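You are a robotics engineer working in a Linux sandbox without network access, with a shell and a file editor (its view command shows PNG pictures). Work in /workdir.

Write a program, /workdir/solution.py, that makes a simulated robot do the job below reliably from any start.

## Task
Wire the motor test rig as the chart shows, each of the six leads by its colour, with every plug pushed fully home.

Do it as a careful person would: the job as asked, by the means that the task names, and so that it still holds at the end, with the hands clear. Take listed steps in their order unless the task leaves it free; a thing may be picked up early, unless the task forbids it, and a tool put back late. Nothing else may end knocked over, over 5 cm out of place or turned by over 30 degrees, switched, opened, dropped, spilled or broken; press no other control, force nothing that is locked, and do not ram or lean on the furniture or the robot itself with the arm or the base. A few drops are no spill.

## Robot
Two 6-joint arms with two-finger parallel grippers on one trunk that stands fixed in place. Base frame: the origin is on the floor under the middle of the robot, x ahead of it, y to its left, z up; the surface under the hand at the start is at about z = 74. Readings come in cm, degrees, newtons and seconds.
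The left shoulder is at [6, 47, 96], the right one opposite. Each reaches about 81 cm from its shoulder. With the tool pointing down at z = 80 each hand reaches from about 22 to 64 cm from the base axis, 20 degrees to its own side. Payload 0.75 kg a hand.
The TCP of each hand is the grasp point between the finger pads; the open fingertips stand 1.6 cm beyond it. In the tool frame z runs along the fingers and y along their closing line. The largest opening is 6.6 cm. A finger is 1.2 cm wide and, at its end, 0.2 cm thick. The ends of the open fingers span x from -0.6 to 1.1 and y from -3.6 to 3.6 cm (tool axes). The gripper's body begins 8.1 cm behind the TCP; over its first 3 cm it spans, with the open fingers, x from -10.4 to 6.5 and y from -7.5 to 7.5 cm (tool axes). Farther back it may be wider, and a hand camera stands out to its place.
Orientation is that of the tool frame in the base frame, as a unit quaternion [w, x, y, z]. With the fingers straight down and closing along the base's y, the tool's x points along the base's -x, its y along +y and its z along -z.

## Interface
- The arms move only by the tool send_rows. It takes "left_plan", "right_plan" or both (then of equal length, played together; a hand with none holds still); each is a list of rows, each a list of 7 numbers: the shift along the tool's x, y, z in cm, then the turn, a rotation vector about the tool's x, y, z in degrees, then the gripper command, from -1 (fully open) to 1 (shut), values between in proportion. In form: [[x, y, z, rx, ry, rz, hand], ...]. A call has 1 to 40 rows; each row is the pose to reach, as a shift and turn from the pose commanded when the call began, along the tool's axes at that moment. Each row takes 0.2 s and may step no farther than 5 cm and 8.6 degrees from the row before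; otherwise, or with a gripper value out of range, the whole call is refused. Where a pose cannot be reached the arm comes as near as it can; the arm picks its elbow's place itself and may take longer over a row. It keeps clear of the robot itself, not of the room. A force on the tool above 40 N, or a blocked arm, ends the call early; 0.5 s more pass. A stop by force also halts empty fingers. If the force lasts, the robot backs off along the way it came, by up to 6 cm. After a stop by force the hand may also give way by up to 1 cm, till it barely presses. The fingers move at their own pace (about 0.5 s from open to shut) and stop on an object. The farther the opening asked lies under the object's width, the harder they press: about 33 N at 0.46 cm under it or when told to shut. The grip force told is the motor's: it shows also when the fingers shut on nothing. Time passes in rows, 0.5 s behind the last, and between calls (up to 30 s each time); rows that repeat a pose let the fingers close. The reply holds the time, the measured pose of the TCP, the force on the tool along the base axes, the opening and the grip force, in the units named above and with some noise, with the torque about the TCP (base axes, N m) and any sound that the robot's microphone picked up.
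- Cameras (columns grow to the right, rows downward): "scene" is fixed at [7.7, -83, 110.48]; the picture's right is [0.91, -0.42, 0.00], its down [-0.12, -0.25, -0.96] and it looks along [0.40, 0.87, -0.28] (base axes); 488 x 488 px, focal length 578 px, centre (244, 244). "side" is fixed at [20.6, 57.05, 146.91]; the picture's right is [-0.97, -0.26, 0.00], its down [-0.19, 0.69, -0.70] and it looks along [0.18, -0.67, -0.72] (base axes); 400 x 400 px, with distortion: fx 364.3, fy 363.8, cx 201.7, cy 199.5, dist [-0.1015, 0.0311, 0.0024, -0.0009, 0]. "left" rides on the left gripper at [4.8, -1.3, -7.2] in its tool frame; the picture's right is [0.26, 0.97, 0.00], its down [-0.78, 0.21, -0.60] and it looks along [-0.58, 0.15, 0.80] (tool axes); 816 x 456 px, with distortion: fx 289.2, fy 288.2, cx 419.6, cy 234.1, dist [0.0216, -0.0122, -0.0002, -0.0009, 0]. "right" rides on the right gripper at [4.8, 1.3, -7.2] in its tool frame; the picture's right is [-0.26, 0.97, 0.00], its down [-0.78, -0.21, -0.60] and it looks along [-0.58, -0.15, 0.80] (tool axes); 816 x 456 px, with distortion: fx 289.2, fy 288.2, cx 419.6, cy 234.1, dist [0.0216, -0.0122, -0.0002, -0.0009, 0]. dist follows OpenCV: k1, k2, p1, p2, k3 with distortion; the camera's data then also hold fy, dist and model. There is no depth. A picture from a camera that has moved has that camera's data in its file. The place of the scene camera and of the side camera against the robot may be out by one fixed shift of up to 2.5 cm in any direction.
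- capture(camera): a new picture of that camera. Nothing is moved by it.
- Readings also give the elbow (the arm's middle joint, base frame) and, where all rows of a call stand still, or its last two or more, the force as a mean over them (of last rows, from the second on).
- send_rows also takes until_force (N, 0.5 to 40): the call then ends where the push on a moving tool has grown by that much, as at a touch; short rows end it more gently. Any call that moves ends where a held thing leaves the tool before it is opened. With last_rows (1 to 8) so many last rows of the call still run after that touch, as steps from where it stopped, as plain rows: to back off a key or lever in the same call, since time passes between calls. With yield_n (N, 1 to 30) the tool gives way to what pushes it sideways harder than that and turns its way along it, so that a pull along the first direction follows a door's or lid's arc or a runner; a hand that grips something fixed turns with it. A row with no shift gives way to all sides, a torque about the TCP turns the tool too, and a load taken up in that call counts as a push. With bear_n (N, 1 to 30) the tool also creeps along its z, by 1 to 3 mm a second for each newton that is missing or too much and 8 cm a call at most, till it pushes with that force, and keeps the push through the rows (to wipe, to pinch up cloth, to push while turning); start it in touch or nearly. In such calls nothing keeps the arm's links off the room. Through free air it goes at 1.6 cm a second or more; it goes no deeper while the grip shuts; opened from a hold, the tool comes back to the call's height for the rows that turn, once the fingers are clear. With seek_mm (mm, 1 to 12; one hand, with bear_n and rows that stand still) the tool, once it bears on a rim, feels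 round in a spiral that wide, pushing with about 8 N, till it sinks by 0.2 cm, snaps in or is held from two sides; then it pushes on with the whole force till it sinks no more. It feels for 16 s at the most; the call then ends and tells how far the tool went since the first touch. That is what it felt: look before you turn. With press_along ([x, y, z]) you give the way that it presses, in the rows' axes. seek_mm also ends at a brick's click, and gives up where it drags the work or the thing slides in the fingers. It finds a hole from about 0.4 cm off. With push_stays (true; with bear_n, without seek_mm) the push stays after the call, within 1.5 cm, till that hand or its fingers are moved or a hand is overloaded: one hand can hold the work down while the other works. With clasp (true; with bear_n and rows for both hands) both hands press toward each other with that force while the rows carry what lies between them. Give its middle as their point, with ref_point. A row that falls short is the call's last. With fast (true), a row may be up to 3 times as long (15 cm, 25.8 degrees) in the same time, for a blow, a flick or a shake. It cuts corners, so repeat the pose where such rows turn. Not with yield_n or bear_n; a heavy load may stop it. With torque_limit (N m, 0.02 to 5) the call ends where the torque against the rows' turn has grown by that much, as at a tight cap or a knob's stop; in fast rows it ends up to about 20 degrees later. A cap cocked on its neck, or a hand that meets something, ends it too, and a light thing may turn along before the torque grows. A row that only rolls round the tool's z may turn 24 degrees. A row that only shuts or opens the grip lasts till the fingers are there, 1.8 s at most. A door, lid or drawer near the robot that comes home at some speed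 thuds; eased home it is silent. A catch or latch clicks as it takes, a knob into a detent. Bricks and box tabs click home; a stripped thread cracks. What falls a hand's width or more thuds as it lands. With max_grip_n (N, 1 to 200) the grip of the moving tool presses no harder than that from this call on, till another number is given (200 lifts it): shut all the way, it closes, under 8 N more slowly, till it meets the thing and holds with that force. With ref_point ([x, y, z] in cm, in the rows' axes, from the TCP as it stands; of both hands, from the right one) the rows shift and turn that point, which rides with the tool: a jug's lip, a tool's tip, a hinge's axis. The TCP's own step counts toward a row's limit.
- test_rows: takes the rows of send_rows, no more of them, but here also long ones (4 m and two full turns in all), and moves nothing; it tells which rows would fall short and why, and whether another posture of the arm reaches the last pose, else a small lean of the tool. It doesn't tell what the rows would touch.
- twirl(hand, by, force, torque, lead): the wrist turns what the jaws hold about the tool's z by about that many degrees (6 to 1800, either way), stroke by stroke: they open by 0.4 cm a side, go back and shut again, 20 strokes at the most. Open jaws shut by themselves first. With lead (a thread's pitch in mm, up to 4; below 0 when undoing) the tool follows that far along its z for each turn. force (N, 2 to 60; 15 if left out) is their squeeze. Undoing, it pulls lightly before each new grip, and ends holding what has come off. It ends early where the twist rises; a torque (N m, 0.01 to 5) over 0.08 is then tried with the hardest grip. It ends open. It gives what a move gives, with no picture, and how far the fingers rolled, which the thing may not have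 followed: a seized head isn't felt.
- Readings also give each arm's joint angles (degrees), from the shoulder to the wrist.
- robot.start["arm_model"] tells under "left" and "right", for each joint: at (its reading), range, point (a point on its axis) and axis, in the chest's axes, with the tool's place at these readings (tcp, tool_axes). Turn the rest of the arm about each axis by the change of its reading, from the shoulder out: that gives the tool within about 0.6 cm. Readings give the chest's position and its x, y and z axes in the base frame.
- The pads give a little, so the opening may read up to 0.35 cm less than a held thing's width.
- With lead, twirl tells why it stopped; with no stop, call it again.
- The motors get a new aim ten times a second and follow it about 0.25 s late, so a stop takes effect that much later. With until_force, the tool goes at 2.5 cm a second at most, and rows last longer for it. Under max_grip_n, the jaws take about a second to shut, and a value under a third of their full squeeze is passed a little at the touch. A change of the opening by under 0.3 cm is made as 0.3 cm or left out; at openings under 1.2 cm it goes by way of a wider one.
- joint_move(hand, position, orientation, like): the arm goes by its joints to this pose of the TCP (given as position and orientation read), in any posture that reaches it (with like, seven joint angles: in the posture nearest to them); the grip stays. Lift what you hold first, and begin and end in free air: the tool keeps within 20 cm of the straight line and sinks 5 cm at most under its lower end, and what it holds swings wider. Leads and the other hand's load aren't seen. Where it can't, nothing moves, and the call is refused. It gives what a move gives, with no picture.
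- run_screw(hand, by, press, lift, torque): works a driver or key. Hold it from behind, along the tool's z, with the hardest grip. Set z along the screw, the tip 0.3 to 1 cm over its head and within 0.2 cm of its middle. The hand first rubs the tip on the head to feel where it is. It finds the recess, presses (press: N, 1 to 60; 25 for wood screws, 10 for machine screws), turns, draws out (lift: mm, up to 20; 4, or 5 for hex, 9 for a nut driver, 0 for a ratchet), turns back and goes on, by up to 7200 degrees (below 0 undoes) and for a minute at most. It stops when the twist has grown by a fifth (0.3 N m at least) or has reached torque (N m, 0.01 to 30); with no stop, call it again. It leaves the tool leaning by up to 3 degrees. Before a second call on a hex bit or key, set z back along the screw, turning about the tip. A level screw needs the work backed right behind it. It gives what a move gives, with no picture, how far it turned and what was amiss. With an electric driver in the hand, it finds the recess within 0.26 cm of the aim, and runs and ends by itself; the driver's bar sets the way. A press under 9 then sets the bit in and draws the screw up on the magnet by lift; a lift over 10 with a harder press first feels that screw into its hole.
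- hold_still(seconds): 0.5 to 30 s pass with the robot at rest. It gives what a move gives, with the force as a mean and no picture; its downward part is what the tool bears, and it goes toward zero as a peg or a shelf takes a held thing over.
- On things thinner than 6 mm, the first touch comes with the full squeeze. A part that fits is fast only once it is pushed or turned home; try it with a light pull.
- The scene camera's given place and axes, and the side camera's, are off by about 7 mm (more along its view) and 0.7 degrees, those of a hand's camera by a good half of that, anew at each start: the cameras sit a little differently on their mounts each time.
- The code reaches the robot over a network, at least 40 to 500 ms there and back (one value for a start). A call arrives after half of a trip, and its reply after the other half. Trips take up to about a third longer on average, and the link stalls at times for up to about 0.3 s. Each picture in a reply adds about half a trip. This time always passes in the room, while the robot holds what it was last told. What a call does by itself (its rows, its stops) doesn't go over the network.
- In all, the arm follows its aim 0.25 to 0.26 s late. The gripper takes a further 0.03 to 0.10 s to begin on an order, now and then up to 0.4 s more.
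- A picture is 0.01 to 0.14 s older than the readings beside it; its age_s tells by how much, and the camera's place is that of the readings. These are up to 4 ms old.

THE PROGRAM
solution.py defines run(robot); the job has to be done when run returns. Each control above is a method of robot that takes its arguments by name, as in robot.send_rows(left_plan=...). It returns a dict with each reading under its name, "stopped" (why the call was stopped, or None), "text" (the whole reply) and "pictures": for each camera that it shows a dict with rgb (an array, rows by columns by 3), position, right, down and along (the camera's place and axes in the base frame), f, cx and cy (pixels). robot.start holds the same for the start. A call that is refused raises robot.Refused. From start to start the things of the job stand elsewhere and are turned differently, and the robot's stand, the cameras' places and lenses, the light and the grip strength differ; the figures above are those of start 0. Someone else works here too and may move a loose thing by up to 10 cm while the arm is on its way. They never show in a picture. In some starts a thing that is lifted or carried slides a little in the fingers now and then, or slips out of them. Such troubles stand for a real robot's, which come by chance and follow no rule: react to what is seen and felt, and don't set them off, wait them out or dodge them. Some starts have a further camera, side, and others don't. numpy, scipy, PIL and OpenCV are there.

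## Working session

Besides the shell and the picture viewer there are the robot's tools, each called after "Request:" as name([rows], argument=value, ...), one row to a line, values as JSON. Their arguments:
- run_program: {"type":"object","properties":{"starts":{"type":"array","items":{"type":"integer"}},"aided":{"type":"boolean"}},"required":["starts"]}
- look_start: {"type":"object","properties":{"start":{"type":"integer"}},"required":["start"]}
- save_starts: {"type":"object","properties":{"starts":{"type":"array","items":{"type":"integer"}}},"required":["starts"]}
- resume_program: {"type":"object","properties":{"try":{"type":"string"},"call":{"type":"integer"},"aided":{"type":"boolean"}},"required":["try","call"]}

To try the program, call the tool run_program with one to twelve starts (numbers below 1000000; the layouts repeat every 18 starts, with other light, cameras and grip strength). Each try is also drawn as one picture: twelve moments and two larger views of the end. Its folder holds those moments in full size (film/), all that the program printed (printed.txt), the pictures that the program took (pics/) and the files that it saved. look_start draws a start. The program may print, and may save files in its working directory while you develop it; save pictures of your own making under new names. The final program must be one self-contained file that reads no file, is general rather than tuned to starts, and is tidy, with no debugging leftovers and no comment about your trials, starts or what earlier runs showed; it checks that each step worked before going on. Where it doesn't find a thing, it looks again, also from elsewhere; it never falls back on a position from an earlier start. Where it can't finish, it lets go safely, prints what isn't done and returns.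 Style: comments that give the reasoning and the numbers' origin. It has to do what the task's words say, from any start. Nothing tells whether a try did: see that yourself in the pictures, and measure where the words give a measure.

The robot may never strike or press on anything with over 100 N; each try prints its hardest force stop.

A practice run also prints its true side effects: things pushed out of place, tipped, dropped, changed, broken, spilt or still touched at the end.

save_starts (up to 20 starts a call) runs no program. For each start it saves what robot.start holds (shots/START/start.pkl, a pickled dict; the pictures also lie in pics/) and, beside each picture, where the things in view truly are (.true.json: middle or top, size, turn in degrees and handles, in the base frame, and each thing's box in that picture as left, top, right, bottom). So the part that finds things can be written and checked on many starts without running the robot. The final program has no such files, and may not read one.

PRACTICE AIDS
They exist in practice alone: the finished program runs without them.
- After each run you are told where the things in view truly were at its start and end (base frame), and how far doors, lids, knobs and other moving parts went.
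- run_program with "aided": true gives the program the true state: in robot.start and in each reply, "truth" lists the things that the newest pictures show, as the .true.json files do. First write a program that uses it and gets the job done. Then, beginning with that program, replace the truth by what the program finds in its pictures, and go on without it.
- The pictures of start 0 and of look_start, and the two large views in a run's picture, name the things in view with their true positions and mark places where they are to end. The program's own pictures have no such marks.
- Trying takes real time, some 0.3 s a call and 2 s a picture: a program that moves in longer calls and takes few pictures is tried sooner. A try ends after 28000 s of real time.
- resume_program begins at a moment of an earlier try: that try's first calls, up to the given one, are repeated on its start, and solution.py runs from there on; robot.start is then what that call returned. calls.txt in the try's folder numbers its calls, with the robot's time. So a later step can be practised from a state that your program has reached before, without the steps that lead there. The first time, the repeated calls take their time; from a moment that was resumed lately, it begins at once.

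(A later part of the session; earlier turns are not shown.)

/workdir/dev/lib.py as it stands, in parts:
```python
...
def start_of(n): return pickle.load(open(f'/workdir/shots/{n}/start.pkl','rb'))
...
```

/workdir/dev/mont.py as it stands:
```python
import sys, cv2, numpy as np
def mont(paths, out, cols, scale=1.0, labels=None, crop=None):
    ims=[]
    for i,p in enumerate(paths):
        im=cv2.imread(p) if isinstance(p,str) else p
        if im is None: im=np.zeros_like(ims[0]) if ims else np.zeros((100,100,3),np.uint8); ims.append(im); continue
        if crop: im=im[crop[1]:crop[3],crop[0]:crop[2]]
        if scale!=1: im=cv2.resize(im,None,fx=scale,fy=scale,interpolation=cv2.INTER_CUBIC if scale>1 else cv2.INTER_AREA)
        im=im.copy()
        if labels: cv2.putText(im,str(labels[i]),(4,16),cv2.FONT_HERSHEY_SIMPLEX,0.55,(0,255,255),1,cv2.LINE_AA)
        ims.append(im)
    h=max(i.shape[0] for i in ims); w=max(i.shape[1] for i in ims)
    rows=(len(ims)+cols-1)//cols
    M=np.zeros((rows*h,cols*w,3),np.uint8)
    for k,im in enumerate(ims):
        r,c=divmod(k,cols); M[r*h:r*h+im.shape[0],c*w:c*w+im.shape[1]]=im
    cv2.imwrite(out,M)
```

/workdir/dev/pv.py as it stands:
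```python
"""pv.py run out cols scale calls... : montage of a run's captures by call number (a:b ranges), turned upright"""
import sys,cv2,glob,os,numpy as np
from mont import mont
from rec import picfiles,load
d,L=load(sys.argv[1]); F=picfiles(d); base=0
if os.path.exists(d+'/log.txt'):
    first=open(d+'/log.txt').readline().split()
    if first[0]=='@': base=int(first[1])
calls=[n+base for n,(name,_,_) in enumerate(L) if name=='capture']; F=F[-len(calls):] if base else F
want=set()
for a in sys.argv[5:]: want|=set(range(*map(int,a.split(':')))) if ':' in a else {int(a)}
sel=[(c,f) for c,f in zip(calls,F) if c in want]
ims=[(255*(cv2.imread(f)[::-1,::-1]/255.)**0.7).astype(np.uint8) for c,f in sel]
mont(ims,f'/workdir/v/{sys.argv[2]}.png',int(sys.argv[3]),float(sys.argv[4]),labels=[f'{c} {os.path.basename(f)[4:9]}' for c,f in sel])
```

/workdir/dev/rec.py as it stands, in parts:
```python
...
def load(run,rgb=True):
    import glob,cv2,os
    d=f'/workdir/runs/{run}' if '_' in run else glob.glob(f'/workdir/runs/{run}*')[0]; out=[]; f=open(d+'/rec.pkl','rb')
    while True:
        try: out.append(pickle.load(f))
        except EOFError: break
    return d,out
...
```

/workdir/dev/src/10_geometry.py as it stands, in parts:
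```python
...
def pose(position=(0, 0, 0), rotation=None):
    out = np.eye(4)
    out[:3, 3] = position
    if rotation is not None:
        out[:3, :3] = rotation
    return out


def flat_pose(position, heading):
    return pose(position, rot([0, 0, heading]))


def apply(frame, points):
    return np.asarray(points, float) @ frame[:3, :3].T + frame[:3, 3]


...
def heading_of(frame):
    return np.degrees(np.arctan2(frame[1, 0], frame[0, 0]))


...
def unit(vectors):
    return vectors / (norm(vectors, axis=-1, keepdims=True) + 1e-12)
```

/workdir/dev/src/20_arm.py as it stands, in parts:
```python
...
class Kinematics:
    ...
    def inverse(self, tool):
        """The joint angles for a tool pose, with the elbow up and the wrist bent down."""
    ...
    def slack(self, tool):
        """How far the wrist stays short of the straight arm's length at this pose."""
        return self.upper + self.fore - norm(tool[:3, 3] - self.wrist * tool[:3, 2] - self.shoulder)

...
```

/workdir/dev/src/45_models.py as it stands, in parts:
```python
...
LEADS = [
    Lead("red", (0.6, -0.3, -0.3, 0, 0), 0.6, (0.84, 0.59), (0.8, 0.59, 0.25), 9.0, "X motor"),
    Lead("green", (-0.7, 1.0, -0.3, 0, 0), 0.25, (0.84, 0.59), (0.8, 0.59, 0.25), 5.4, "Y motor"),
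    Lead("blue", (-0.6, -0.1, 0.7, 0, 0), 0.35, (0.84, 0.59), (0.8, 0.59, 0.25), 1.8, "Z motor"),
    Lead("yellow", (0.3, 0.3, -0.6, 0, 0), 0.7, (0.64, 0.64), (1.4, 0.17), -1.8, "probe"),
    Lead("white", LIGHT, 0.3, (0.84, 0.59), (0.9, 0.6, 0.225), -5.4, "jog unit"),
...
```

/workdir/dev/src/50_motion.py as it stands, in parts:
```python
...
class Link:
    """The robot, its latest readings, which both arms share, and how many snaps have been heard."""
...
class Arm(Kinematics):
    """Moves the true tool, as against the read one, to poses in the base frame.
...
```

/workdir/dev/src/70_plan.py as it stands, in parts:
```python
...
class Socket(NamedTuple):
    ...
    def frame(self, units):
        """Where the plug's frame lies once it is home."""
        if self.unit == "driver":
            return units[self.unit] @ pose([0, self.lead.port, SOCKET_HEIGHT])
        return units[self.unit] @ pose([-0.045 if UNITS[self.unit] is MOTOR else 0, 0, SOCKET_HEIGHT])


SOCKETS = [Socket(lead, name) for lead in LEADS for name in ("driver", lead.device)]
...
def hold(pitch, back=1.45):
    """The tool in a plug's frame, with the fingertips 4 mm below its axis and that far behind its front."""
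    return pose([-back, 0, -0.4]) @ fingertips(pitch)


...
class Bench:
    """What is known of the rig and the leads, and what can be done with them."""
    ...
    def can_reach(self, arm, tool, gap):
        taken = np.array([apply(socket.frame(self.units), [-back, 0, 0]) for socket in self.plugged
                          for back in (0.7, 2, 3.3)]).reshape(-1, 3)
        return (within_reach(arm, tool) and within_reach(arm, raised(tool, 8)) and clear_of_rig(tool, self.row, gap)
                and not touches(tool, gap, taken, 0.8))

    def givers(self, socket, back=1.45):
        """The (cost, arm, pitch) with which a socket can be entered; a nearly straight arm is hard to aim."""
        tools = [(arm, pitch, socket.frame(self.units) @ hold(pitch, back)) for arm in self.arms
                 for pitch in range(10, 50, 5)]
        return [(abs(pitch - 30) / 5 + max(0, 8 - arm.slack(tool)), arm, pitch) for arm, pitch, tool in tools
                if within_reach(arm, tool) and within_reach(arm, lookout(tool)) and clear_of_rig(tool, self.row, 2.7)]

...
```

```bash
cd /workdir/dev; cat > fe1.py <<'E'
from lib import *
import types,sys
def bench_of(n):
    st=start_of(n); link=Link(types.SimpleNamespace(start=st,n=0)); arms=[Arm(h,link) for h in ('left','right')]
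    return Bench(arms,pickle.load(open(f'cache/rig{n}.pkl','rb')))
if __name__=='__main__':
  for n in range(18):
    b=bench_of(n); out=[]
    for s in SOCKETS:
        g=b.givers(s); 
        t=''
        for a in b.arms:
            p=[x[2] for x in g if x[1] is a]
            if p:
                best=min([x for x in g if x[1] is a],key=lambda x:x[0]); T=s.frame(b.units)@hold(best[2])
                t+=f'{a.hand[0].upper()}{min(p)}-{max(p)}(s{a.slack(T):.0f},w{a.inverse(T)[4]:.0f})'
        out.append(t or 'NONE')
    if n in (0,2,3,5,6,9,10,12,13,15): print(n,' '.join(f'{s.lead.name[:3]}{s.unit[0]}:{o}' for s,o in zip(SOCKETS,out)))
E
python fe1.py
```

```text
0 redd:L10-45(s6,w49) redX:L10-45(s18,w27) gred:L25-45(s4,w56)R30-45(s2,w60) greY:L10-40(s23,w18) blud:L40-45(s2,w57)R20-45(s5,w52) bluZ:L10-45(s13,w36) yeld:R10-45(s8,w45) yelp:R10-45(s18,w26) whid:R10-45(s10,w40) whij:R10-40(s22,w17) blad:R10-45(s13,w35) blas:R10-20(s22,w22)
2 redd:R25-45(s5,w46) redX:L10-45(s7,w43) gred:R15-45(s8,w40) greY:L10-45(s13,w32) blud:R10-45(s9,w39) bluZ:L35-45(s3,w53) yeld:R10-45(s11,w34) yelp:R10-30(s19,w18) whid:R10-45(s14,w30) whij:R10-25(s20,w19) blad:R10-45(s16,w26) blas:R10-25(s20,w18)
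3 redd:R40-45(s2,w53) redX:L10-45(s11,w36) gred:R30-45(s4,w49) greY:L10-45(s15,w27) blud:R20-45(s8,w39) bluZ:L20-45(s6,w44) yeld:R10-45(s8,w41) yelp:R10-45(s17,w23) whid:R10-45(s10,w36) whij:R10-25(s18,w22) blad:R10-45(s12,w32) blas:R10-25(s20,w18)
5 redd:L30-45(s2,w61)R25-45(s3,w56) redX:L10-45(s14,w33) gred:R15-45(s6,w49) greY:L10-45(s19,w24) blud:R10-45(s9,w43) bluZ:L10-45(s9,w44) yeld:R10-45(s12,w38) yelp:R10-45(s21,w20) whid:R10-45(s14,w33) whij:R10-25(s23,w17) blad:R10-45(s16,w29) blas:R10-20(s23,w21)
6 redd:R10-45(s12,w38) redX:L10-45(s7,w47) gred:R10-45(s14,w34) greY:L10-45(s13,w36) blud:R10-45(s17,w29) bluZ:L40-45(s2,w56)R15-45(s5,w52) yeld:R10-45(s19,w25) yelp:R10-20(s23,w22) whid:R10-45(s21,w22) whij:R10-20(s24,w19) blad:R10-40(s23,w18) blas:R10-20(s23,w21)
9 redd:R20-45(s5,w46) redX:L10-45(s7,w43) gred:R15-45(s8,w40) greY:L10-45(s13,w32) blud:R10-45(s9,w39) bluZ:L35-45(s3,w53) yeld:R10-45(s12,w34) yelp:R10-30(s19,w18) whid:R10-45(s14,w30) whij:R10-25(s20,w19) blad:R10-45(s16,w26) blas:R10-25(s20,w18)
10 redd:L10-45(s14,w35) redX:L10-40(s24,w16) gred:L10-45(s11,w39) greY:L10-20(s23,w21) blud:L10-45(s9,w44) bluZ:L10-45(s19,w25) yeld:L15-45(s6,w50)R40-45(s2,w58) yelp:R10-45(s12,w37) whid:L25-45(s3,w58)R25-45(s3,w56) whij:R10-45(s18,w27) blad:R15-45(s6,w49) blas:R10-40(s23,w17)
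12 redd:L10-45(s10,w42) redX:L10-45(s21,w22) gred:L10-45(s7,w47) greY:L10-25(s23,w19) blud:L20-45(s4,w54)R35-45(s2,w58) bluZ:L10-45(s16,w31) yeld:L35-45(s2,w58)R20-45(s4,w53) yelp:R10-45(s15,w31) whid:R10-45(s7,w47) whij:R10-45(s21,w21) blad:R10-45(s10,w41) blas:R10-25(s23,w17)
13 redd:R35-45(s2,w56) redX:L10-45(s11,w35) gred:R25-45(s5,w48) greY:L10-45(s16,w26) blud:R15-45(s7,w42) bluZ:L15-45(s7,w43) yeld:R10-45(s9,w40) yelp:R10-45(s18,w22) whid:R10-45(s11,w35) whij:R10-25(s19,w21) blad:R10-45(s13,w31) blas:R10-25(s21,w17)
15 redd:R40-45(s2,w52) redX:L10-45(s10,w37) gred:R25-45(s4,w49) greY:L10-45(s15,w27) blud:R15-45(s7,w42) bluZ:L20-45(s6,w44) yeld:R10-45(s8,w41) yelp:R10-45(s17,w23) whid:R10-45(s11,w36) whij:R10-25(s19,w22) blad:R10-45(s13,w32) blas:R10-25(s20,w18)
```

```bash
cd /workdir/dev; cat > fe2.py <<'E'
from fe1 import *
def natural(b,place,other):
    d,a,_=apply(inv(b.row),place); ao=apply(inv(b.row),other)[1]
    return heading_of(b.row)+np.degrees(np.arctan2((a-ao)/2,d+27))
def show(n,name,unit,skews):
    b=bench_of(n); lead=next(l for l in LEADS if l.name==name); s=Socket(lead,unit); o=Socket(lead,'driver' if unit!='driver' else lead.device)
    b.plugged={o}|({x for x in SOCKETS if x.lead.name=='blue'} if name!='blue' else set())
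    G={back:b.givers(s,back) for back in (1.45,2.0)}; giver=G[1.45][0][1]; taker=[a for a in b.arms if a is not giver][0]; of=o.frame(b.units)[:3,3]; y0=s.frame(b.units)[1,3]
    ys=np.arange(-6,13,1.5)*taker.side+y0
    print(n,name,unit,'ys',ys[0].round(1),'..',ys[-1].round(1))
    for d in np.arange(-4.5,-22,-2):
        line=f'{d:5.1f} '
        for y in ys:
            p=np.array([b.row[0,3]+d,y,b.table+0.6]); h=natural(b,p,of)
            ok=[any(b.can_reach(a,flat_pose(p,h+e)@pose([-back,0,0])@flat_pose([0,0,0],k)@hold(pt,0),2.7) for back in G for _,a,pt in G[back] for k in skews) for e in (-15,0,15)]
            t=[pt for pt in (0,10,20,30,40) if b.can_reach(taker,flat_pose(p,h)@hold(pt),2.7)]
            far=norm(apply(flat_pose(p,h),[-3.6,0,0])-of+[3.6,0,0])
            line+=f' {sum(ok)}'+(str(t[0]//10) if t else '-')+('!' if far>33 else ' ')+f'{h:3.0f}'
        print(line)
for n,name,unit in ((3,'red','driver'),(3,'green','driver'),(9,'green','driver'),(9,'blue','Z motor')):
    for sk in ((0,),(0,-24,24)): show(n,name,unit,sk)
E
python fe2.py
```

```text
3 red driver ys -6.9 .. 11.1
 -4.5  2- -26 14 -25 14 -23 13 -21 13 -20 12 -18 02 -16 02 -15 02 -13 01 -11 01  -9 01  -7 01  -5
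 -6.5  24 -28 23 -27 13 -25 13 -23 12 -22 12 -20 02 -18 01 -16 01 -14 01 -12 01 -10 01  -8 01  -6
 -8.5  23 -31 23 -29 13 -27 12 -26 12 -24 12 -22 11 -20 01 -18 01 -15 01 -13 01 -11 01  -9 01  -7
-10.5  23 -34 23 -32 12 -30 12 -28 12 -26 11 -24 11 -22 01 -20 00 -17 00 -15 00 -12 00 -10 00  -7
-12.5  22 -37 22 -36 22 -34 11 -31 11 -29 11 -27 10 -25 10 -22 00 -19 00 -17 00 -14 00 -11 00  -8
-14.5  22 -42 22 -40 11 -38 11 -35 11 -33 10 -30 10 -28 10 -25 00 -22 00 -19 00 -16 00 -13 00 -10
-16.5  22 -47 21 -45 11 -42 11 -40 10 -38 10 -35 10 -32 00 -29 00 -26 00 -23 00 -19 00 -15 00 -12
-18.5  21 -53 11 -51 11 -48 10 -46 10 -44 10 -41 00 -38 00 -35 00 -31 00 -27 00 -23 00 -19 00 -14
-20.5  11 -60 11 -58 10 -56 10 -54 00 -51 00 -48 00 -45 00 -42 00 -38 00 -34 00 -29 00 -24 00 -18
3 red driver ys -6.9 .. 11.1
 -4.5  3- -26 34 -25 34 -23 23 -21 23 -20 22 -18 22 -16 12 -15 12 -13 11 -11 01  -9 01  -7 01  -5
 -6.5  34 -28 33 -27 33 -25 33 -23 22 -22 22 -20 22 -18 21 -16 11 -14 11 -12 11 -10 01  -8 01  -6
 -8.5  33 -31 33 -29 33 -27 32 -26 22 -24 22 -22 21 -20 21 -18 21 -15 11 -13 11 -11 11  -9 01  -7
-10.5  33 -34 33 -32 32 -30 32 -28 32 -26 21 -24 21 -22 21 -20 20 -17 10 -15 10 -12 10 -10 10  -7
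-12.5  32 -37 32 -36 32 -34 31 -31 31 -29 21 -27 20 -25 20 -22 20 -19 20 -17 10 -14 10 -11 10  -8
-14.5  32 -42 32 -40 31 -38 31 -35 31 -33 20 -30 20 -28 20 -25 20 -22 20 -19 10 -16 10 -13 10 -10
-16.5  32 -47 31 -45 31 -42 31 -40 20 -38 20 -35 20 -32 20 -29 20 -26 20 -23 10 -19 10 -15 10 -12
-18.5  31 -53 31 -51 31 -48 20 -46 20 -44 20 -41 20 -38 20 -35 20 -31 10 -27 10 -23 10 -19 10 -14
-20.5  31 -60 31 -58 20 -56 20 -54 20 -51 20 -48 10 -45 10 -42 10 -38 10 -34 10 -29 10 -24 10 -18
3 green driver ys -10.5 .. 7.5
 -4.5  2- -37 2- -36 14 -34 14 -33 13 -32 13 -30 03 -29 02 -27 02 -26 02 -24 02 -23 02 -21 01 -19
 -6.5  2- -39 24 -38 24 -37 13 -36 13 -34 13 -33 02 -31 02 -30 02 -28 01 -26 01 -25 01 -23 01 -21
 -8.5  34 -42 24 -41 23 -40 13 -38 13 -37 12 -35 12 -34 02 -32 01 -30 01 -29 01 -27 01 -25 01 -23
-10.5  34!-46 23 -44 23 -43 23 -42 12 -40 12 -39 12 -37 01 -35 01 -33 01 -32 01 -30 01 -28 01 -26
-12.5  33!-49 33 -48 23 -47 22 -45 12 -44 12 -42 11 -40 01 -39 01 -37 00 -35 00 -33 00 -31 00 -29
-14.5  33!-53 33 -52 22 -51 22 -49 22 -48 11 -46 11 -45 01 -43 00 -41 00 -39 00 -37 00 -35 00 -32
-16.5  33!-58 32!-57 32 -56 22 -54 21 -53 11 -51 11 -50 00 -48 00 -46 00 -44 00 -42 00 -39 00 -37
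-18.5  32!-63 32!-62 32 -61 21 -60 21 -58 11 -57 10 -55 00 -54 00 -52 00 -50 00 -48 00 -45 00 -43
-20.5  32!-69 32!-68 31!-67 21 -66 21 -65 10 -63 10 -62 00 -61 00 -59 00 -57 00 -55 00 -53 00 -50
3 green driver ys -10.5 .. 7.5
 -4.5  3- -37 3- -36 34 -34 24 -33 23 -32 23 -30 23 -29 12 -27 12 -26 12 -24 12 -23 02 -21 01 -19
 -6.5  3- -39 34 -38 34 -37 33 -36 23 -34 23 -33 22 -31 22 -30 12 -28 11 -26 11 -25 11 -23 01 -21
 -8.5  34 -42 34 -41 33 -40 33 -38 33 -37 22 -35 22 -34 22 -32 11 -30 11 -29 11 -27 11 -25 01 -23
-10.5  34!-46 33 -44 33 -43 33 -42 32 -40 22 -39 22 -37 21 -35 11 -33 11 -32 11 -30 11 -28 11 -26
-12.5  33!-49 33 -48 33 -47 32 -45 32 -44 22 -42 21 -40 21 -39 11 -37 10 -35 10 -33 10 -31 10 -29
-14.5  33!-53 33 -52 32 -51 32 -49 32 -48 31 -46 21 -45 21 -43 10 -41 10 -39 10 -37 10 -35 10 -32
-16.5  33!-58 32!-57 32 -56 32 -54 31 -53 31 -51 21 -50 20 -48 10 -46 10 -44 10 -42 10 -39 00 -37
-18.5  32!-63 32!-62 32 -61 31 -60 31 -58 31 -57 20 -55 20 -54 10 -52 10 -50 10 -48 00 -45 00 -43
-20.5  32!-69 32!-68 31!-67 31 -66 31 -65 20 -63 20 -62 20 -61 10 -59 10 -57 00 -55 00 -53 00 -50
9 green driver ys -15.7 .. 2.3
 -4.5  3- -37 3- -36 3- -35 3- -34 2- -32 2- -31 24 -29 14 -28 13 -26 13 -25 13 -23 02 -22 02 -20
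 -6.5  3- -40 3- -39 3- -37 3- -36 3- -35 24 -33 24 -32 13 -30 13 -29 12 -27 12 -25 02 -24 02 -22
 -8.5  3- -43 3- -42 3- -40 3- -39 34 -37 33 -36 23 -34 23 -33 12 -31 12 -29 12 -28 11 -26 01 -24
-10.5  3-!-46 3- -45 34 -44 34 -42 33 -41 33 -39 33 -38 22 -36 22 -34 12 -32 11 -30 11 -28 01 -26
-12.5  3-!-50 34 -49 34 -47 33 -46 33 -44 33 -43 32 -41 32 -39 22 -38 11 -36 11 -34 11 -32 00 -29
-14.5  3-!-54 34 -53 33 -51 33 -50 33 -49 32 -47 32 -45 32 -44 31 -42 21 -40 11 -38 10 -36 00 -33
-16.5  34!-59 33!-57 33 -56 33 -55 32 -54 32 -52 32 -50 31 -49 31 -47 21 -45 20 -43 10 -40 00 -38
-18.5  34!-64 33!-63 33 -62 32 -60 32 -59 32 -58 31 -56 31 -55 31 -53 30 -51 20 -49 10 -46 00 -44
-20.5  33!-69 33!-69 33!-68 32 -67 32 -65 31 -64 31 -63 31 -62 30 -60 30 -58 20 -56 10 -54 00 -52
9 green driver ys -15.7 .. 2.3
 -4.5  3- -37 3- -36 3- -35 3- -34 3- -32 3- -31 34 -29 34 -28 23 -26 23 -25 23 -23 22 -22 12 -20
 -6.5  3- -40 3- -39 3- -37 3- -36 3- -35 34 -33 34 -32 33 -30 33 -29 22 -27 22 -25 22 -24 22 -22
 -8.5  3- -43 3- -42 3- -40 3- -39 34 -37 33 -36 33 -34 33 -33 32 -31 22 -29 22 -28 21 -26 21 -24
-10.5  3-!-46 3- -45 34 -44 34 -42 33 -41 33 -39 33 -38 32 -36 32 -34 32 -32 21 -30 21 -28 21 -26
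-12.5  3-!-50 34 -49 34 -47 33 -46 33 -44 33 -43 32 -41 32 -39 32 -38 31 -36 21 -34 21 -32 20 -29
-14.5  3-!-54 34 -53 33 -51 33 -50 33 -49 32 -47 32 -45 32 -44 31 -42 31 -40 21 -38 20 -36 20 -33
-16.5  34!-59 33!-57 33 -56 33 -55 32 -54 32 -52 32 -50 31 -49 31 -47 31 -45 30 -43 20 -40 20 -38
-18.5  34!-64 33!-63 33 -62 32 -60 32 -59 32 -58 31 -56 31 -55 31 -53 30 -51 30 -49 20 -46 20 -44
-20.5  33!-69 33!-69 33!-68 32 -67 32 -65 31 -64 31 -63 31 -62 30 -60 30 -58 30 -56 20 -54 20 -52
9 blue Z motor ys 8.4 .. -9.6
 -4.5  2-  26 2-  24 24  22 14  21 13  19 13  17 12  16 12  14 02  12 01  10 01   8 01   6 01   4
 -6.5  24  28 24  26 23  24 23  23 13  21 12  19 12  17 12  15 11  13 01  11 01   9 01   7 01   5
 -8.5  34  30 23  28 23  27 23  25 22  23 12  21 12  19 11  17 11  14 01  12 01  10 01   8 01   5
-10.5  33  33 33  31 22  29 22  27 22  25 11  23 11  21 11  19 10  16 10  14 00  11 00   9 00   6
-12.5  33  37 32  35 22  33 22  31 21  28 21  26 11  23 10  21 10  18 10  16 00  13 00  10 00   7
-14.5  32  41 32  39 22  37 21  34 21  32 21  29 10  27 10  24 10  21 10  18 10  15 00  11 00   8
-16.5  32  46 32  44 21  42 21  39 21  37 20  34 10  31 10  28 10  25 10  21 10  17 00  14 00  10
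-18.5  32  52 31  50 21  48 21  45 20  43 10  40 10  37 10  33 10  29 10  25 00  21 00  17 00  12
-20.5  31  59 31  57 21  55 20  53 10  50 10  47 10  44 10  41 10  36 00  32 00  27 00  21 00  15
9 blue Z motor ys 8.4 .. -9.6
 -4.5  3-  26 3-  24 34  22 34  21 33  19 23  17 22  16 22  14 22  12 11  10 11   8 11   6 01   4
 -6.5  34  28 34  26 33  24 33  23 33  21 32  19 22  17 22  15 21  13 21  11 11   9 11   7 11   5
 -8.5  34  30 33  28 33  27 33  25 32  23 32  21 22  19 21  17 21  14 21  12 21  10 11   8 11   5
-10.5  33  33 33  31 32  29 32  27 32  25 31  23 31  21 21  19 20  16 20  14 20  11 20   9 10   6
-12.5  33  37 32  35 32  33 32  31 31  28 31  26 31  23 20  21 20  18 20  16 20  13 20  10 20   7
-14.5  32  41 32  39 32  37 31  34 31  32 31  29 30  27 30  24 20  21 20  18 20  15 20  11 20   8
-16.5  32  46 32  44 31  42 31  39 31  37 30  34 30  31 20  28 20  25 20  21 20  17 20  14 20  10
-18.5  32  52 31  50 31  48 31  45 30  43 30  40 30  37 20  33 20  29 20  25 20  21 20  17 20  12
-20.5  31  59 31  57 31  55 30  53 30  50 30  47 20  44 20  41 20  36 20  32 20  27 20  21 20  15
```

```bash
cd /workdir/dev; python lg.py 015_start24 250 800 | cut -c1-250 | grep -v seated; echo; python lg.py 015_start31 250 800 | cut -c1-250 | grep -v seated
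```

```text
@276 green 1 (44.55, 11.65, 74.35 14, -1) | driver left 20 b1.45 o2.7 r0.0  STAGE [43.86 -0.02] | h0.95 g1.57
@291 green 4 (42.7 , -0.52, 74.42 -20, 4) | driver right 30 b1.45 o2.7 r0.0 | h0.77 g1.57 i0.51 AGAIN0.63(0.03,-0.01,1.92) a0.53 s0.88 A.... 8:0.32 14:0.88 20:1.09* 0:1.06
@327 yellow 1 (43.41, -22.52, 74.5  5, -1 (43.9 , -28.14, 74.56 5, -3) | driver right 30 b1.45 o2.3 r0.0 | h0.76 g1.18 i0.56 AGAIN0.68(0.05,0.0,2.06) a0.5 s0.86 A... 8:0.79 14:1.55* 0:1.53
@351 yellow 1 (43.96, -28.11, 74.52 -2, 1) | probe right 20 b1.45 o2.3 r0.0 | h0.82 g1.18 i0.6 a0.55 s0.72 A.. 8:0.58 14:1.54* 0:1.51
@373 white 2 (44.94, -32.84, 74.78 8, -89 (45.29, -37.84, 74.7  166, 87) topple right 10 -1.0 [-0.19  0.19 -0.2  -0.25 -0.17  0.24]
@380 white 1 (45.3 , -37.84, 74.7  -12, 63 (45.11, -35.24, 74.63 173, 89) topple right 10 1.0 [-0.05 -1.12  0.18  0.96  0.48  1.39]
@386 white 4 (35.85, -35.42, 74.92 -3, 57) | driver right 10 b1.45 o2.7 r0.0  STAGE [ 45.27 -30.02] | h0.36 h0.23 h0.49 h0.39 h0.21 h0.47 h0.27 h0.23 h0.49 h0.39 h0.3 h0.44 h0.39 h0.21 h0.49 h0.37 h0.31 h0.53 g0.31 FAILED pick
@404 white 14 (37.4 , -35.76, 74.67 -168, -52)
@433 white 16 (45.55, -35.1 , 74.29 2, -89) topple right 10 -1.0 [-0.05  0.77 -0.14 -0.62 -0.27 -0.35]
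@470 white 9 (45.36, -38.28, 74.7  -9, 55) | jog unit right 10 b4.6 o1.3 r0.04  STAGE [ 45.26 -33.02] | h0.39 h0.37 h0.62 g0.17
@502 white 1 (44.58, -33.32, 74.82 -174, 89 (44.92, -36.82, 75.03 -16, 64)
@505 white 1 (44.56, -33.29, 74.79 -174, 86 (44.94, -36.8 , 75.08 172, -89)
@507 black 1 (45.88, -44.75, 74.54 -29, 2 (41.38, -48.89, 74.55 -29, -2) | driver right 30 b1.45 o2.3 r0.0 | h0.66 g1.18 i0.68 a0.63 s0.88 A. 8:0.5 14:1.09* 0:1.09
@527 black 1 (41.19, -48.18, 74.56 -48, 0) | supply right 20 b1.45 o2.3 r0.0 | h0.88 g1.18 i0.7 a0.61 s0.96 A..... 8:0.52 14:1.03* 0:1.0
@553 white 1 (44.53, -31.39, 74.47 -3, 2 (44.25, -35.96, 74.46 0, 1) | driver right 35 b1.0 o2.7 r0.11 | h0.67 MISS 558 [-0.51 -0.17 -0.26  1.49 -0.28 -2.46] d0.27 d0.23 g1.6 MISS 565 [-2.78  0.42  0.17 -2.91 -0.74  0.72] i0.41 AGAIN0.53(0.13,0.29,-4
@577 white 1 (46.5 , -37.09, 74.88 -12, 56) topple right 20 1.0 [ 0.01 -2.09  0.32  2.06  1.    2.25]
@583 MISS 584 [ 2.02 -0.36  0.5  -0.56 -0.44  0.75] white 1 (47.34, -36.52, 74.46 -12, -3) | jog unit right 10 b6.6 o1.3 r0.01  STAGE [ 45.24 -41.02] | h0.8 g0.2
@596 white 1 (46.23, -41.7 , 74.45 -16, 1) | jog unit right 20 b1.45 o2.7 r0.0 | h0.83 g1.57 i0.54 AGAIN0.66(-0.03,-0.08,3.29) FAILED insert
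@613 white 1 (46.27, -41.67, 74.52 7, 2) | jog unit right 15 b1.45 o2.7 r0.0 | h0.66 g1.57 i0.29 AGAIN0.45(-0.03,-0.11,13.42) FAILED insert
@629 white 1 (46.22, -41.47, 74.53 17, 4) | jog unit right 15 b1.45 o2.7 r0.0 | h0.57 g1.6 i0.13 AGAIN0.38(-0.86,-0.89,26.8) FAILED insert
@645 white 1 (45.97, -41.65, 74.61 25, 10) | jog unit right 15 b2.0 o2.7 r0.0 | h0.61 g1.57 i0.15 AGAIN0.37(-0.8,-0.93,21.7) FAILED insert
@661 white 1 (45.51, -41.96, 74.69 30, 11) | jog unit right 10 b1.45 o2.3 r0.0 | h0.73 g1.88 FAILED pick
 OPEN [('white', 'jog unit')] t 1130.3 call 697 real 1340 cpu 105 

@256 green 1 (50.21, 17.45, 73.85 5, -1) | driver left 10 b5.1 o1.3 r0.0  STAGE [40.57  0.06] | h0.86 g0.17
@271 green 3 (38.23, -1.37, 73.87 -52, 4) | driver left 20 b1.0 o2.7 r0.01  STAGE [45.07 -0.93] | h0.94 g1.58
@290 green 3 (43.76, -0.73, 73.92 -29, 0) | driver left 20 b1.45 o2.7 r0.0  STAGE [40.57 -0.94] | h0.83 g1.58
@307 green 1 (41.88, 1.5 , 73.9  -30, 3) | driver left 30 b1.45 o2.3 r0.0  STAGE [46.57 -1.93] | h0.8 g1.58
@322 green 5 (45.13, -1.5 , 74.07 -23, -1) | driver right 35 b1.45 o2.7 r0.0 | h0.86 g1.61 i0.43 AGAIN0.55(0.02,0.15,-0.2) a0.6 s0.88 A.. 8:0.61 14:0.96* 0:0.93
@353 yellow 1 (48.28, -15.04, 73.97 -2, -2 (48.48, -9.36, 73.96 -2, 3) | probe right 30 b1.45 o2.3 r0.0 | h0.79 g1.18 i0.55 AGAIN0.67(0.08,0.1,0.54) a0.52 s0.92 A.... 8:0.67 14:1.51* 0:1.5
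@377 yellow 1 (48.66, -9.75, 73.96 31, -2) | driver right 30 b1.45 o2.3 r0.0 | h0.81 g1.18 i0.48 AGAIN0.6(0.01,0.08,1.12) a0.48 s0.91 A... 8:0.87 14:1.53* 0:1.51
@399 white 1 (47.81, -30.87, 73.92 16, 0 (46.29, -25.42, 73.92 16, -1) | jog unit right 15 b1.45 o2.7 r0.0 | h0.87 g1.58 i0.66 a0.63 s0.59 A.. 8:0.08 14:0.38 0:0.41 W A.. 8:0.18 14:0.51 20:0.69 26:1.39 STOP 426 stopped in row 5 (right hand): the forc
@435 white 1 (46.06, -25.53, 73.94 15, -1 (47.94, -31.16, 73.98 10, 3) | jog unit right 20 b1.45 o2.7 r0.0 | h0.63 g1.61 i0.46 AGAIN0.63(-0.03,0.73,-16.64) FAILED insert
@451 white 1 (46.06, -25.52, 73.93 15, 0 (48.19, -31.14, 73.96 6, 2) | jog unit right 20 b1.45 o2.7 r0.0 | h0.64 g1.58 i0.44 AGAIN0.64(0.07,0.65,-13.95) FAILED insert
@467 white 1 (46.07, -25.54, 73.93 15, 0 (48.37, -31.27, 73.97 3, 2) | jog unit right 20 b1.45 o2.7 r0.0 | h0.63 g1.58 i0.15 AGAIN0.71(-0.12,0.09,-32.56) FAILED insert
@483 white 1 (46.12, -25.48, 73.89 11, -2 (49.03, -31.24, 73.97 2, 2) | jog unit right 20 b1.45 o2.7 r0.0 | h0.52 g1.58 i0.43 AGAIN0.64(-0.27,0.62,-15.17) FAILED insert
@499 white 1 (46.1, -25.5, 73.9 11, -2 (48.92, -31.07, 74.14 3, -29) | jog unit right 10 b1.45 o2.7 r0.0 | h0.63 g1.58 i0.45 AGAIN0.67(-0.15,0.59,-15.26) FAILED insert
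@515 white 1 (46.09, -25.47, 73.92 11, 0 (48.96, -30.71, 73.99 6, 3) | jog unit right 20 b1.45 o2.7 r0.0 | h0.62 g1.58 i0.46 AGAIN0.59(-0.12,0.78,-17.23) FAILED insert
@532 white 1 (46.07, -25.48, 73.95 11, 0 (49.21, -30.76, 73.96 5, 2) | jog unit right 15 b2.0 o2.7 r0.0 | h0.57 g1.58 i0.39 AGAIN0.65(-0.39,0.66,-13.7) FAILED insert
@548 black 1 (41.08, -36.65, 74.06 29, 2 (43.88, -41.57, 74.05 30, 2) | supply right 15 b1.45 o2.3 r0.0 | MISS 552 [ 0.07  0.09 -0.03  2.21 -0.13 -2.16] h0.8 g1.2 i0.62 a0.61 s0.97 A.. 8:0.45 14:0.94* 0:0.93
@572 black 1 (41.29, -36.36, 74.05 45, -1) | driver right 30 b1.45 o2.3 r0.0 | MISS 575 [-0.18  0.01  0.13  2.24  0.59 -3.12] h0.72 g1.18 MISS 583 [ 0.14  0.18  0.4  -2.31 -0.46  1.48] i0.81 MISS 585 [-0.16  0.36 -0.09 -2.07  0.53  1.4 ] a0.72 s0.87 
@594 white 1 (46.1 , -25.46, 73.95 11, 0 (48.91, -30.43, 74.25 6, 33) topple right 10 1.0 [-0.07 -0.01  0.01 -0.02 -0.11  0.01]
@599 white 1 (46.1 , -25.48, 73.94 11, 0 (47.81, -27.95, 73.98 27, 2) | jog unit right 15 b2.0 o2.7 r0.01 | h0.54 g1.58 i0.42 AGAIN0.72(-0.3,0.66,-14.99) FAILED insert
@615 white 1 (46.07, -25.44, 73.92 12, 2 (47.73, -28.07, 73.98 22, 3) | driver right 15 b1.45 o2.3 r0.0 | h0.57 d0.21 g1.58 i0.43 AGAIN0.76(-0.27,0.71,-16.8) FAILED insert
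@633 white 1 (47.71, -28.18, 73.92 23, 1 (45.48, -23.87, 73.93 44, 0) | jog unit right 20 b1.45 o2.3 r0.0 | h0.89 g1.58 i0.58 AGAIN0.7(-0.03,0.07,1.12) a0.61 s0.58 A.. 8:0.31 14:0.36 0:0.36 W A.. 8:0.21 14:0.57 20:0.73 26:1.46 STOP 662 stopped in row
@671 white 1 (48.17, -28.25, 73.9  23, 0 (44.9 , -24.92, 73.96 48, 0) | jog unit right 20 b1.45 o2.7 r0.02 | h0.88 g1.58 i0.56 AGAIN0.68(0.02,0.14,-1.3) a0.58 s0.64 A..... 8:0.46 14:0.88* 0:0.87
@696 white 1 (44.67, -25.47, 73.95 60, -1) | driver right 10 b6.6 o1.3 r0.0 covered STAGE [ 43.6  -18.94] | h0.71 g0.26 MISS 708 [-5.78  0.18  0.11 -3.73  0.53  0.48]
@711 white 2 (45.94, -23.1 , 73.99 15, 2) | driver right 20 b1.0 o2.3 r0.4  STAGE [ 45.1  -16.93] | h0.65 d0.24 d0.24 g1.58
@730 white 1 (45.69, -16.68, 73.97 41, 3) | driver right 20 b2.0 o2.7 r0.0 | h0.64 g1.61 i0.25 AGAIN0.37(0.02,0.08,1.07) FAILED insert
 OPEN [('white', 'driver')] t 1028.6 call 771 real 1361 cpu 59 
```

```bash
cd /workdir/dev; python pv.py 015_start24 a 3 0.62 373:380 550:660 && python pv.py 015_start31 b 3 0.62 399:470
```

```text
(no output)
```

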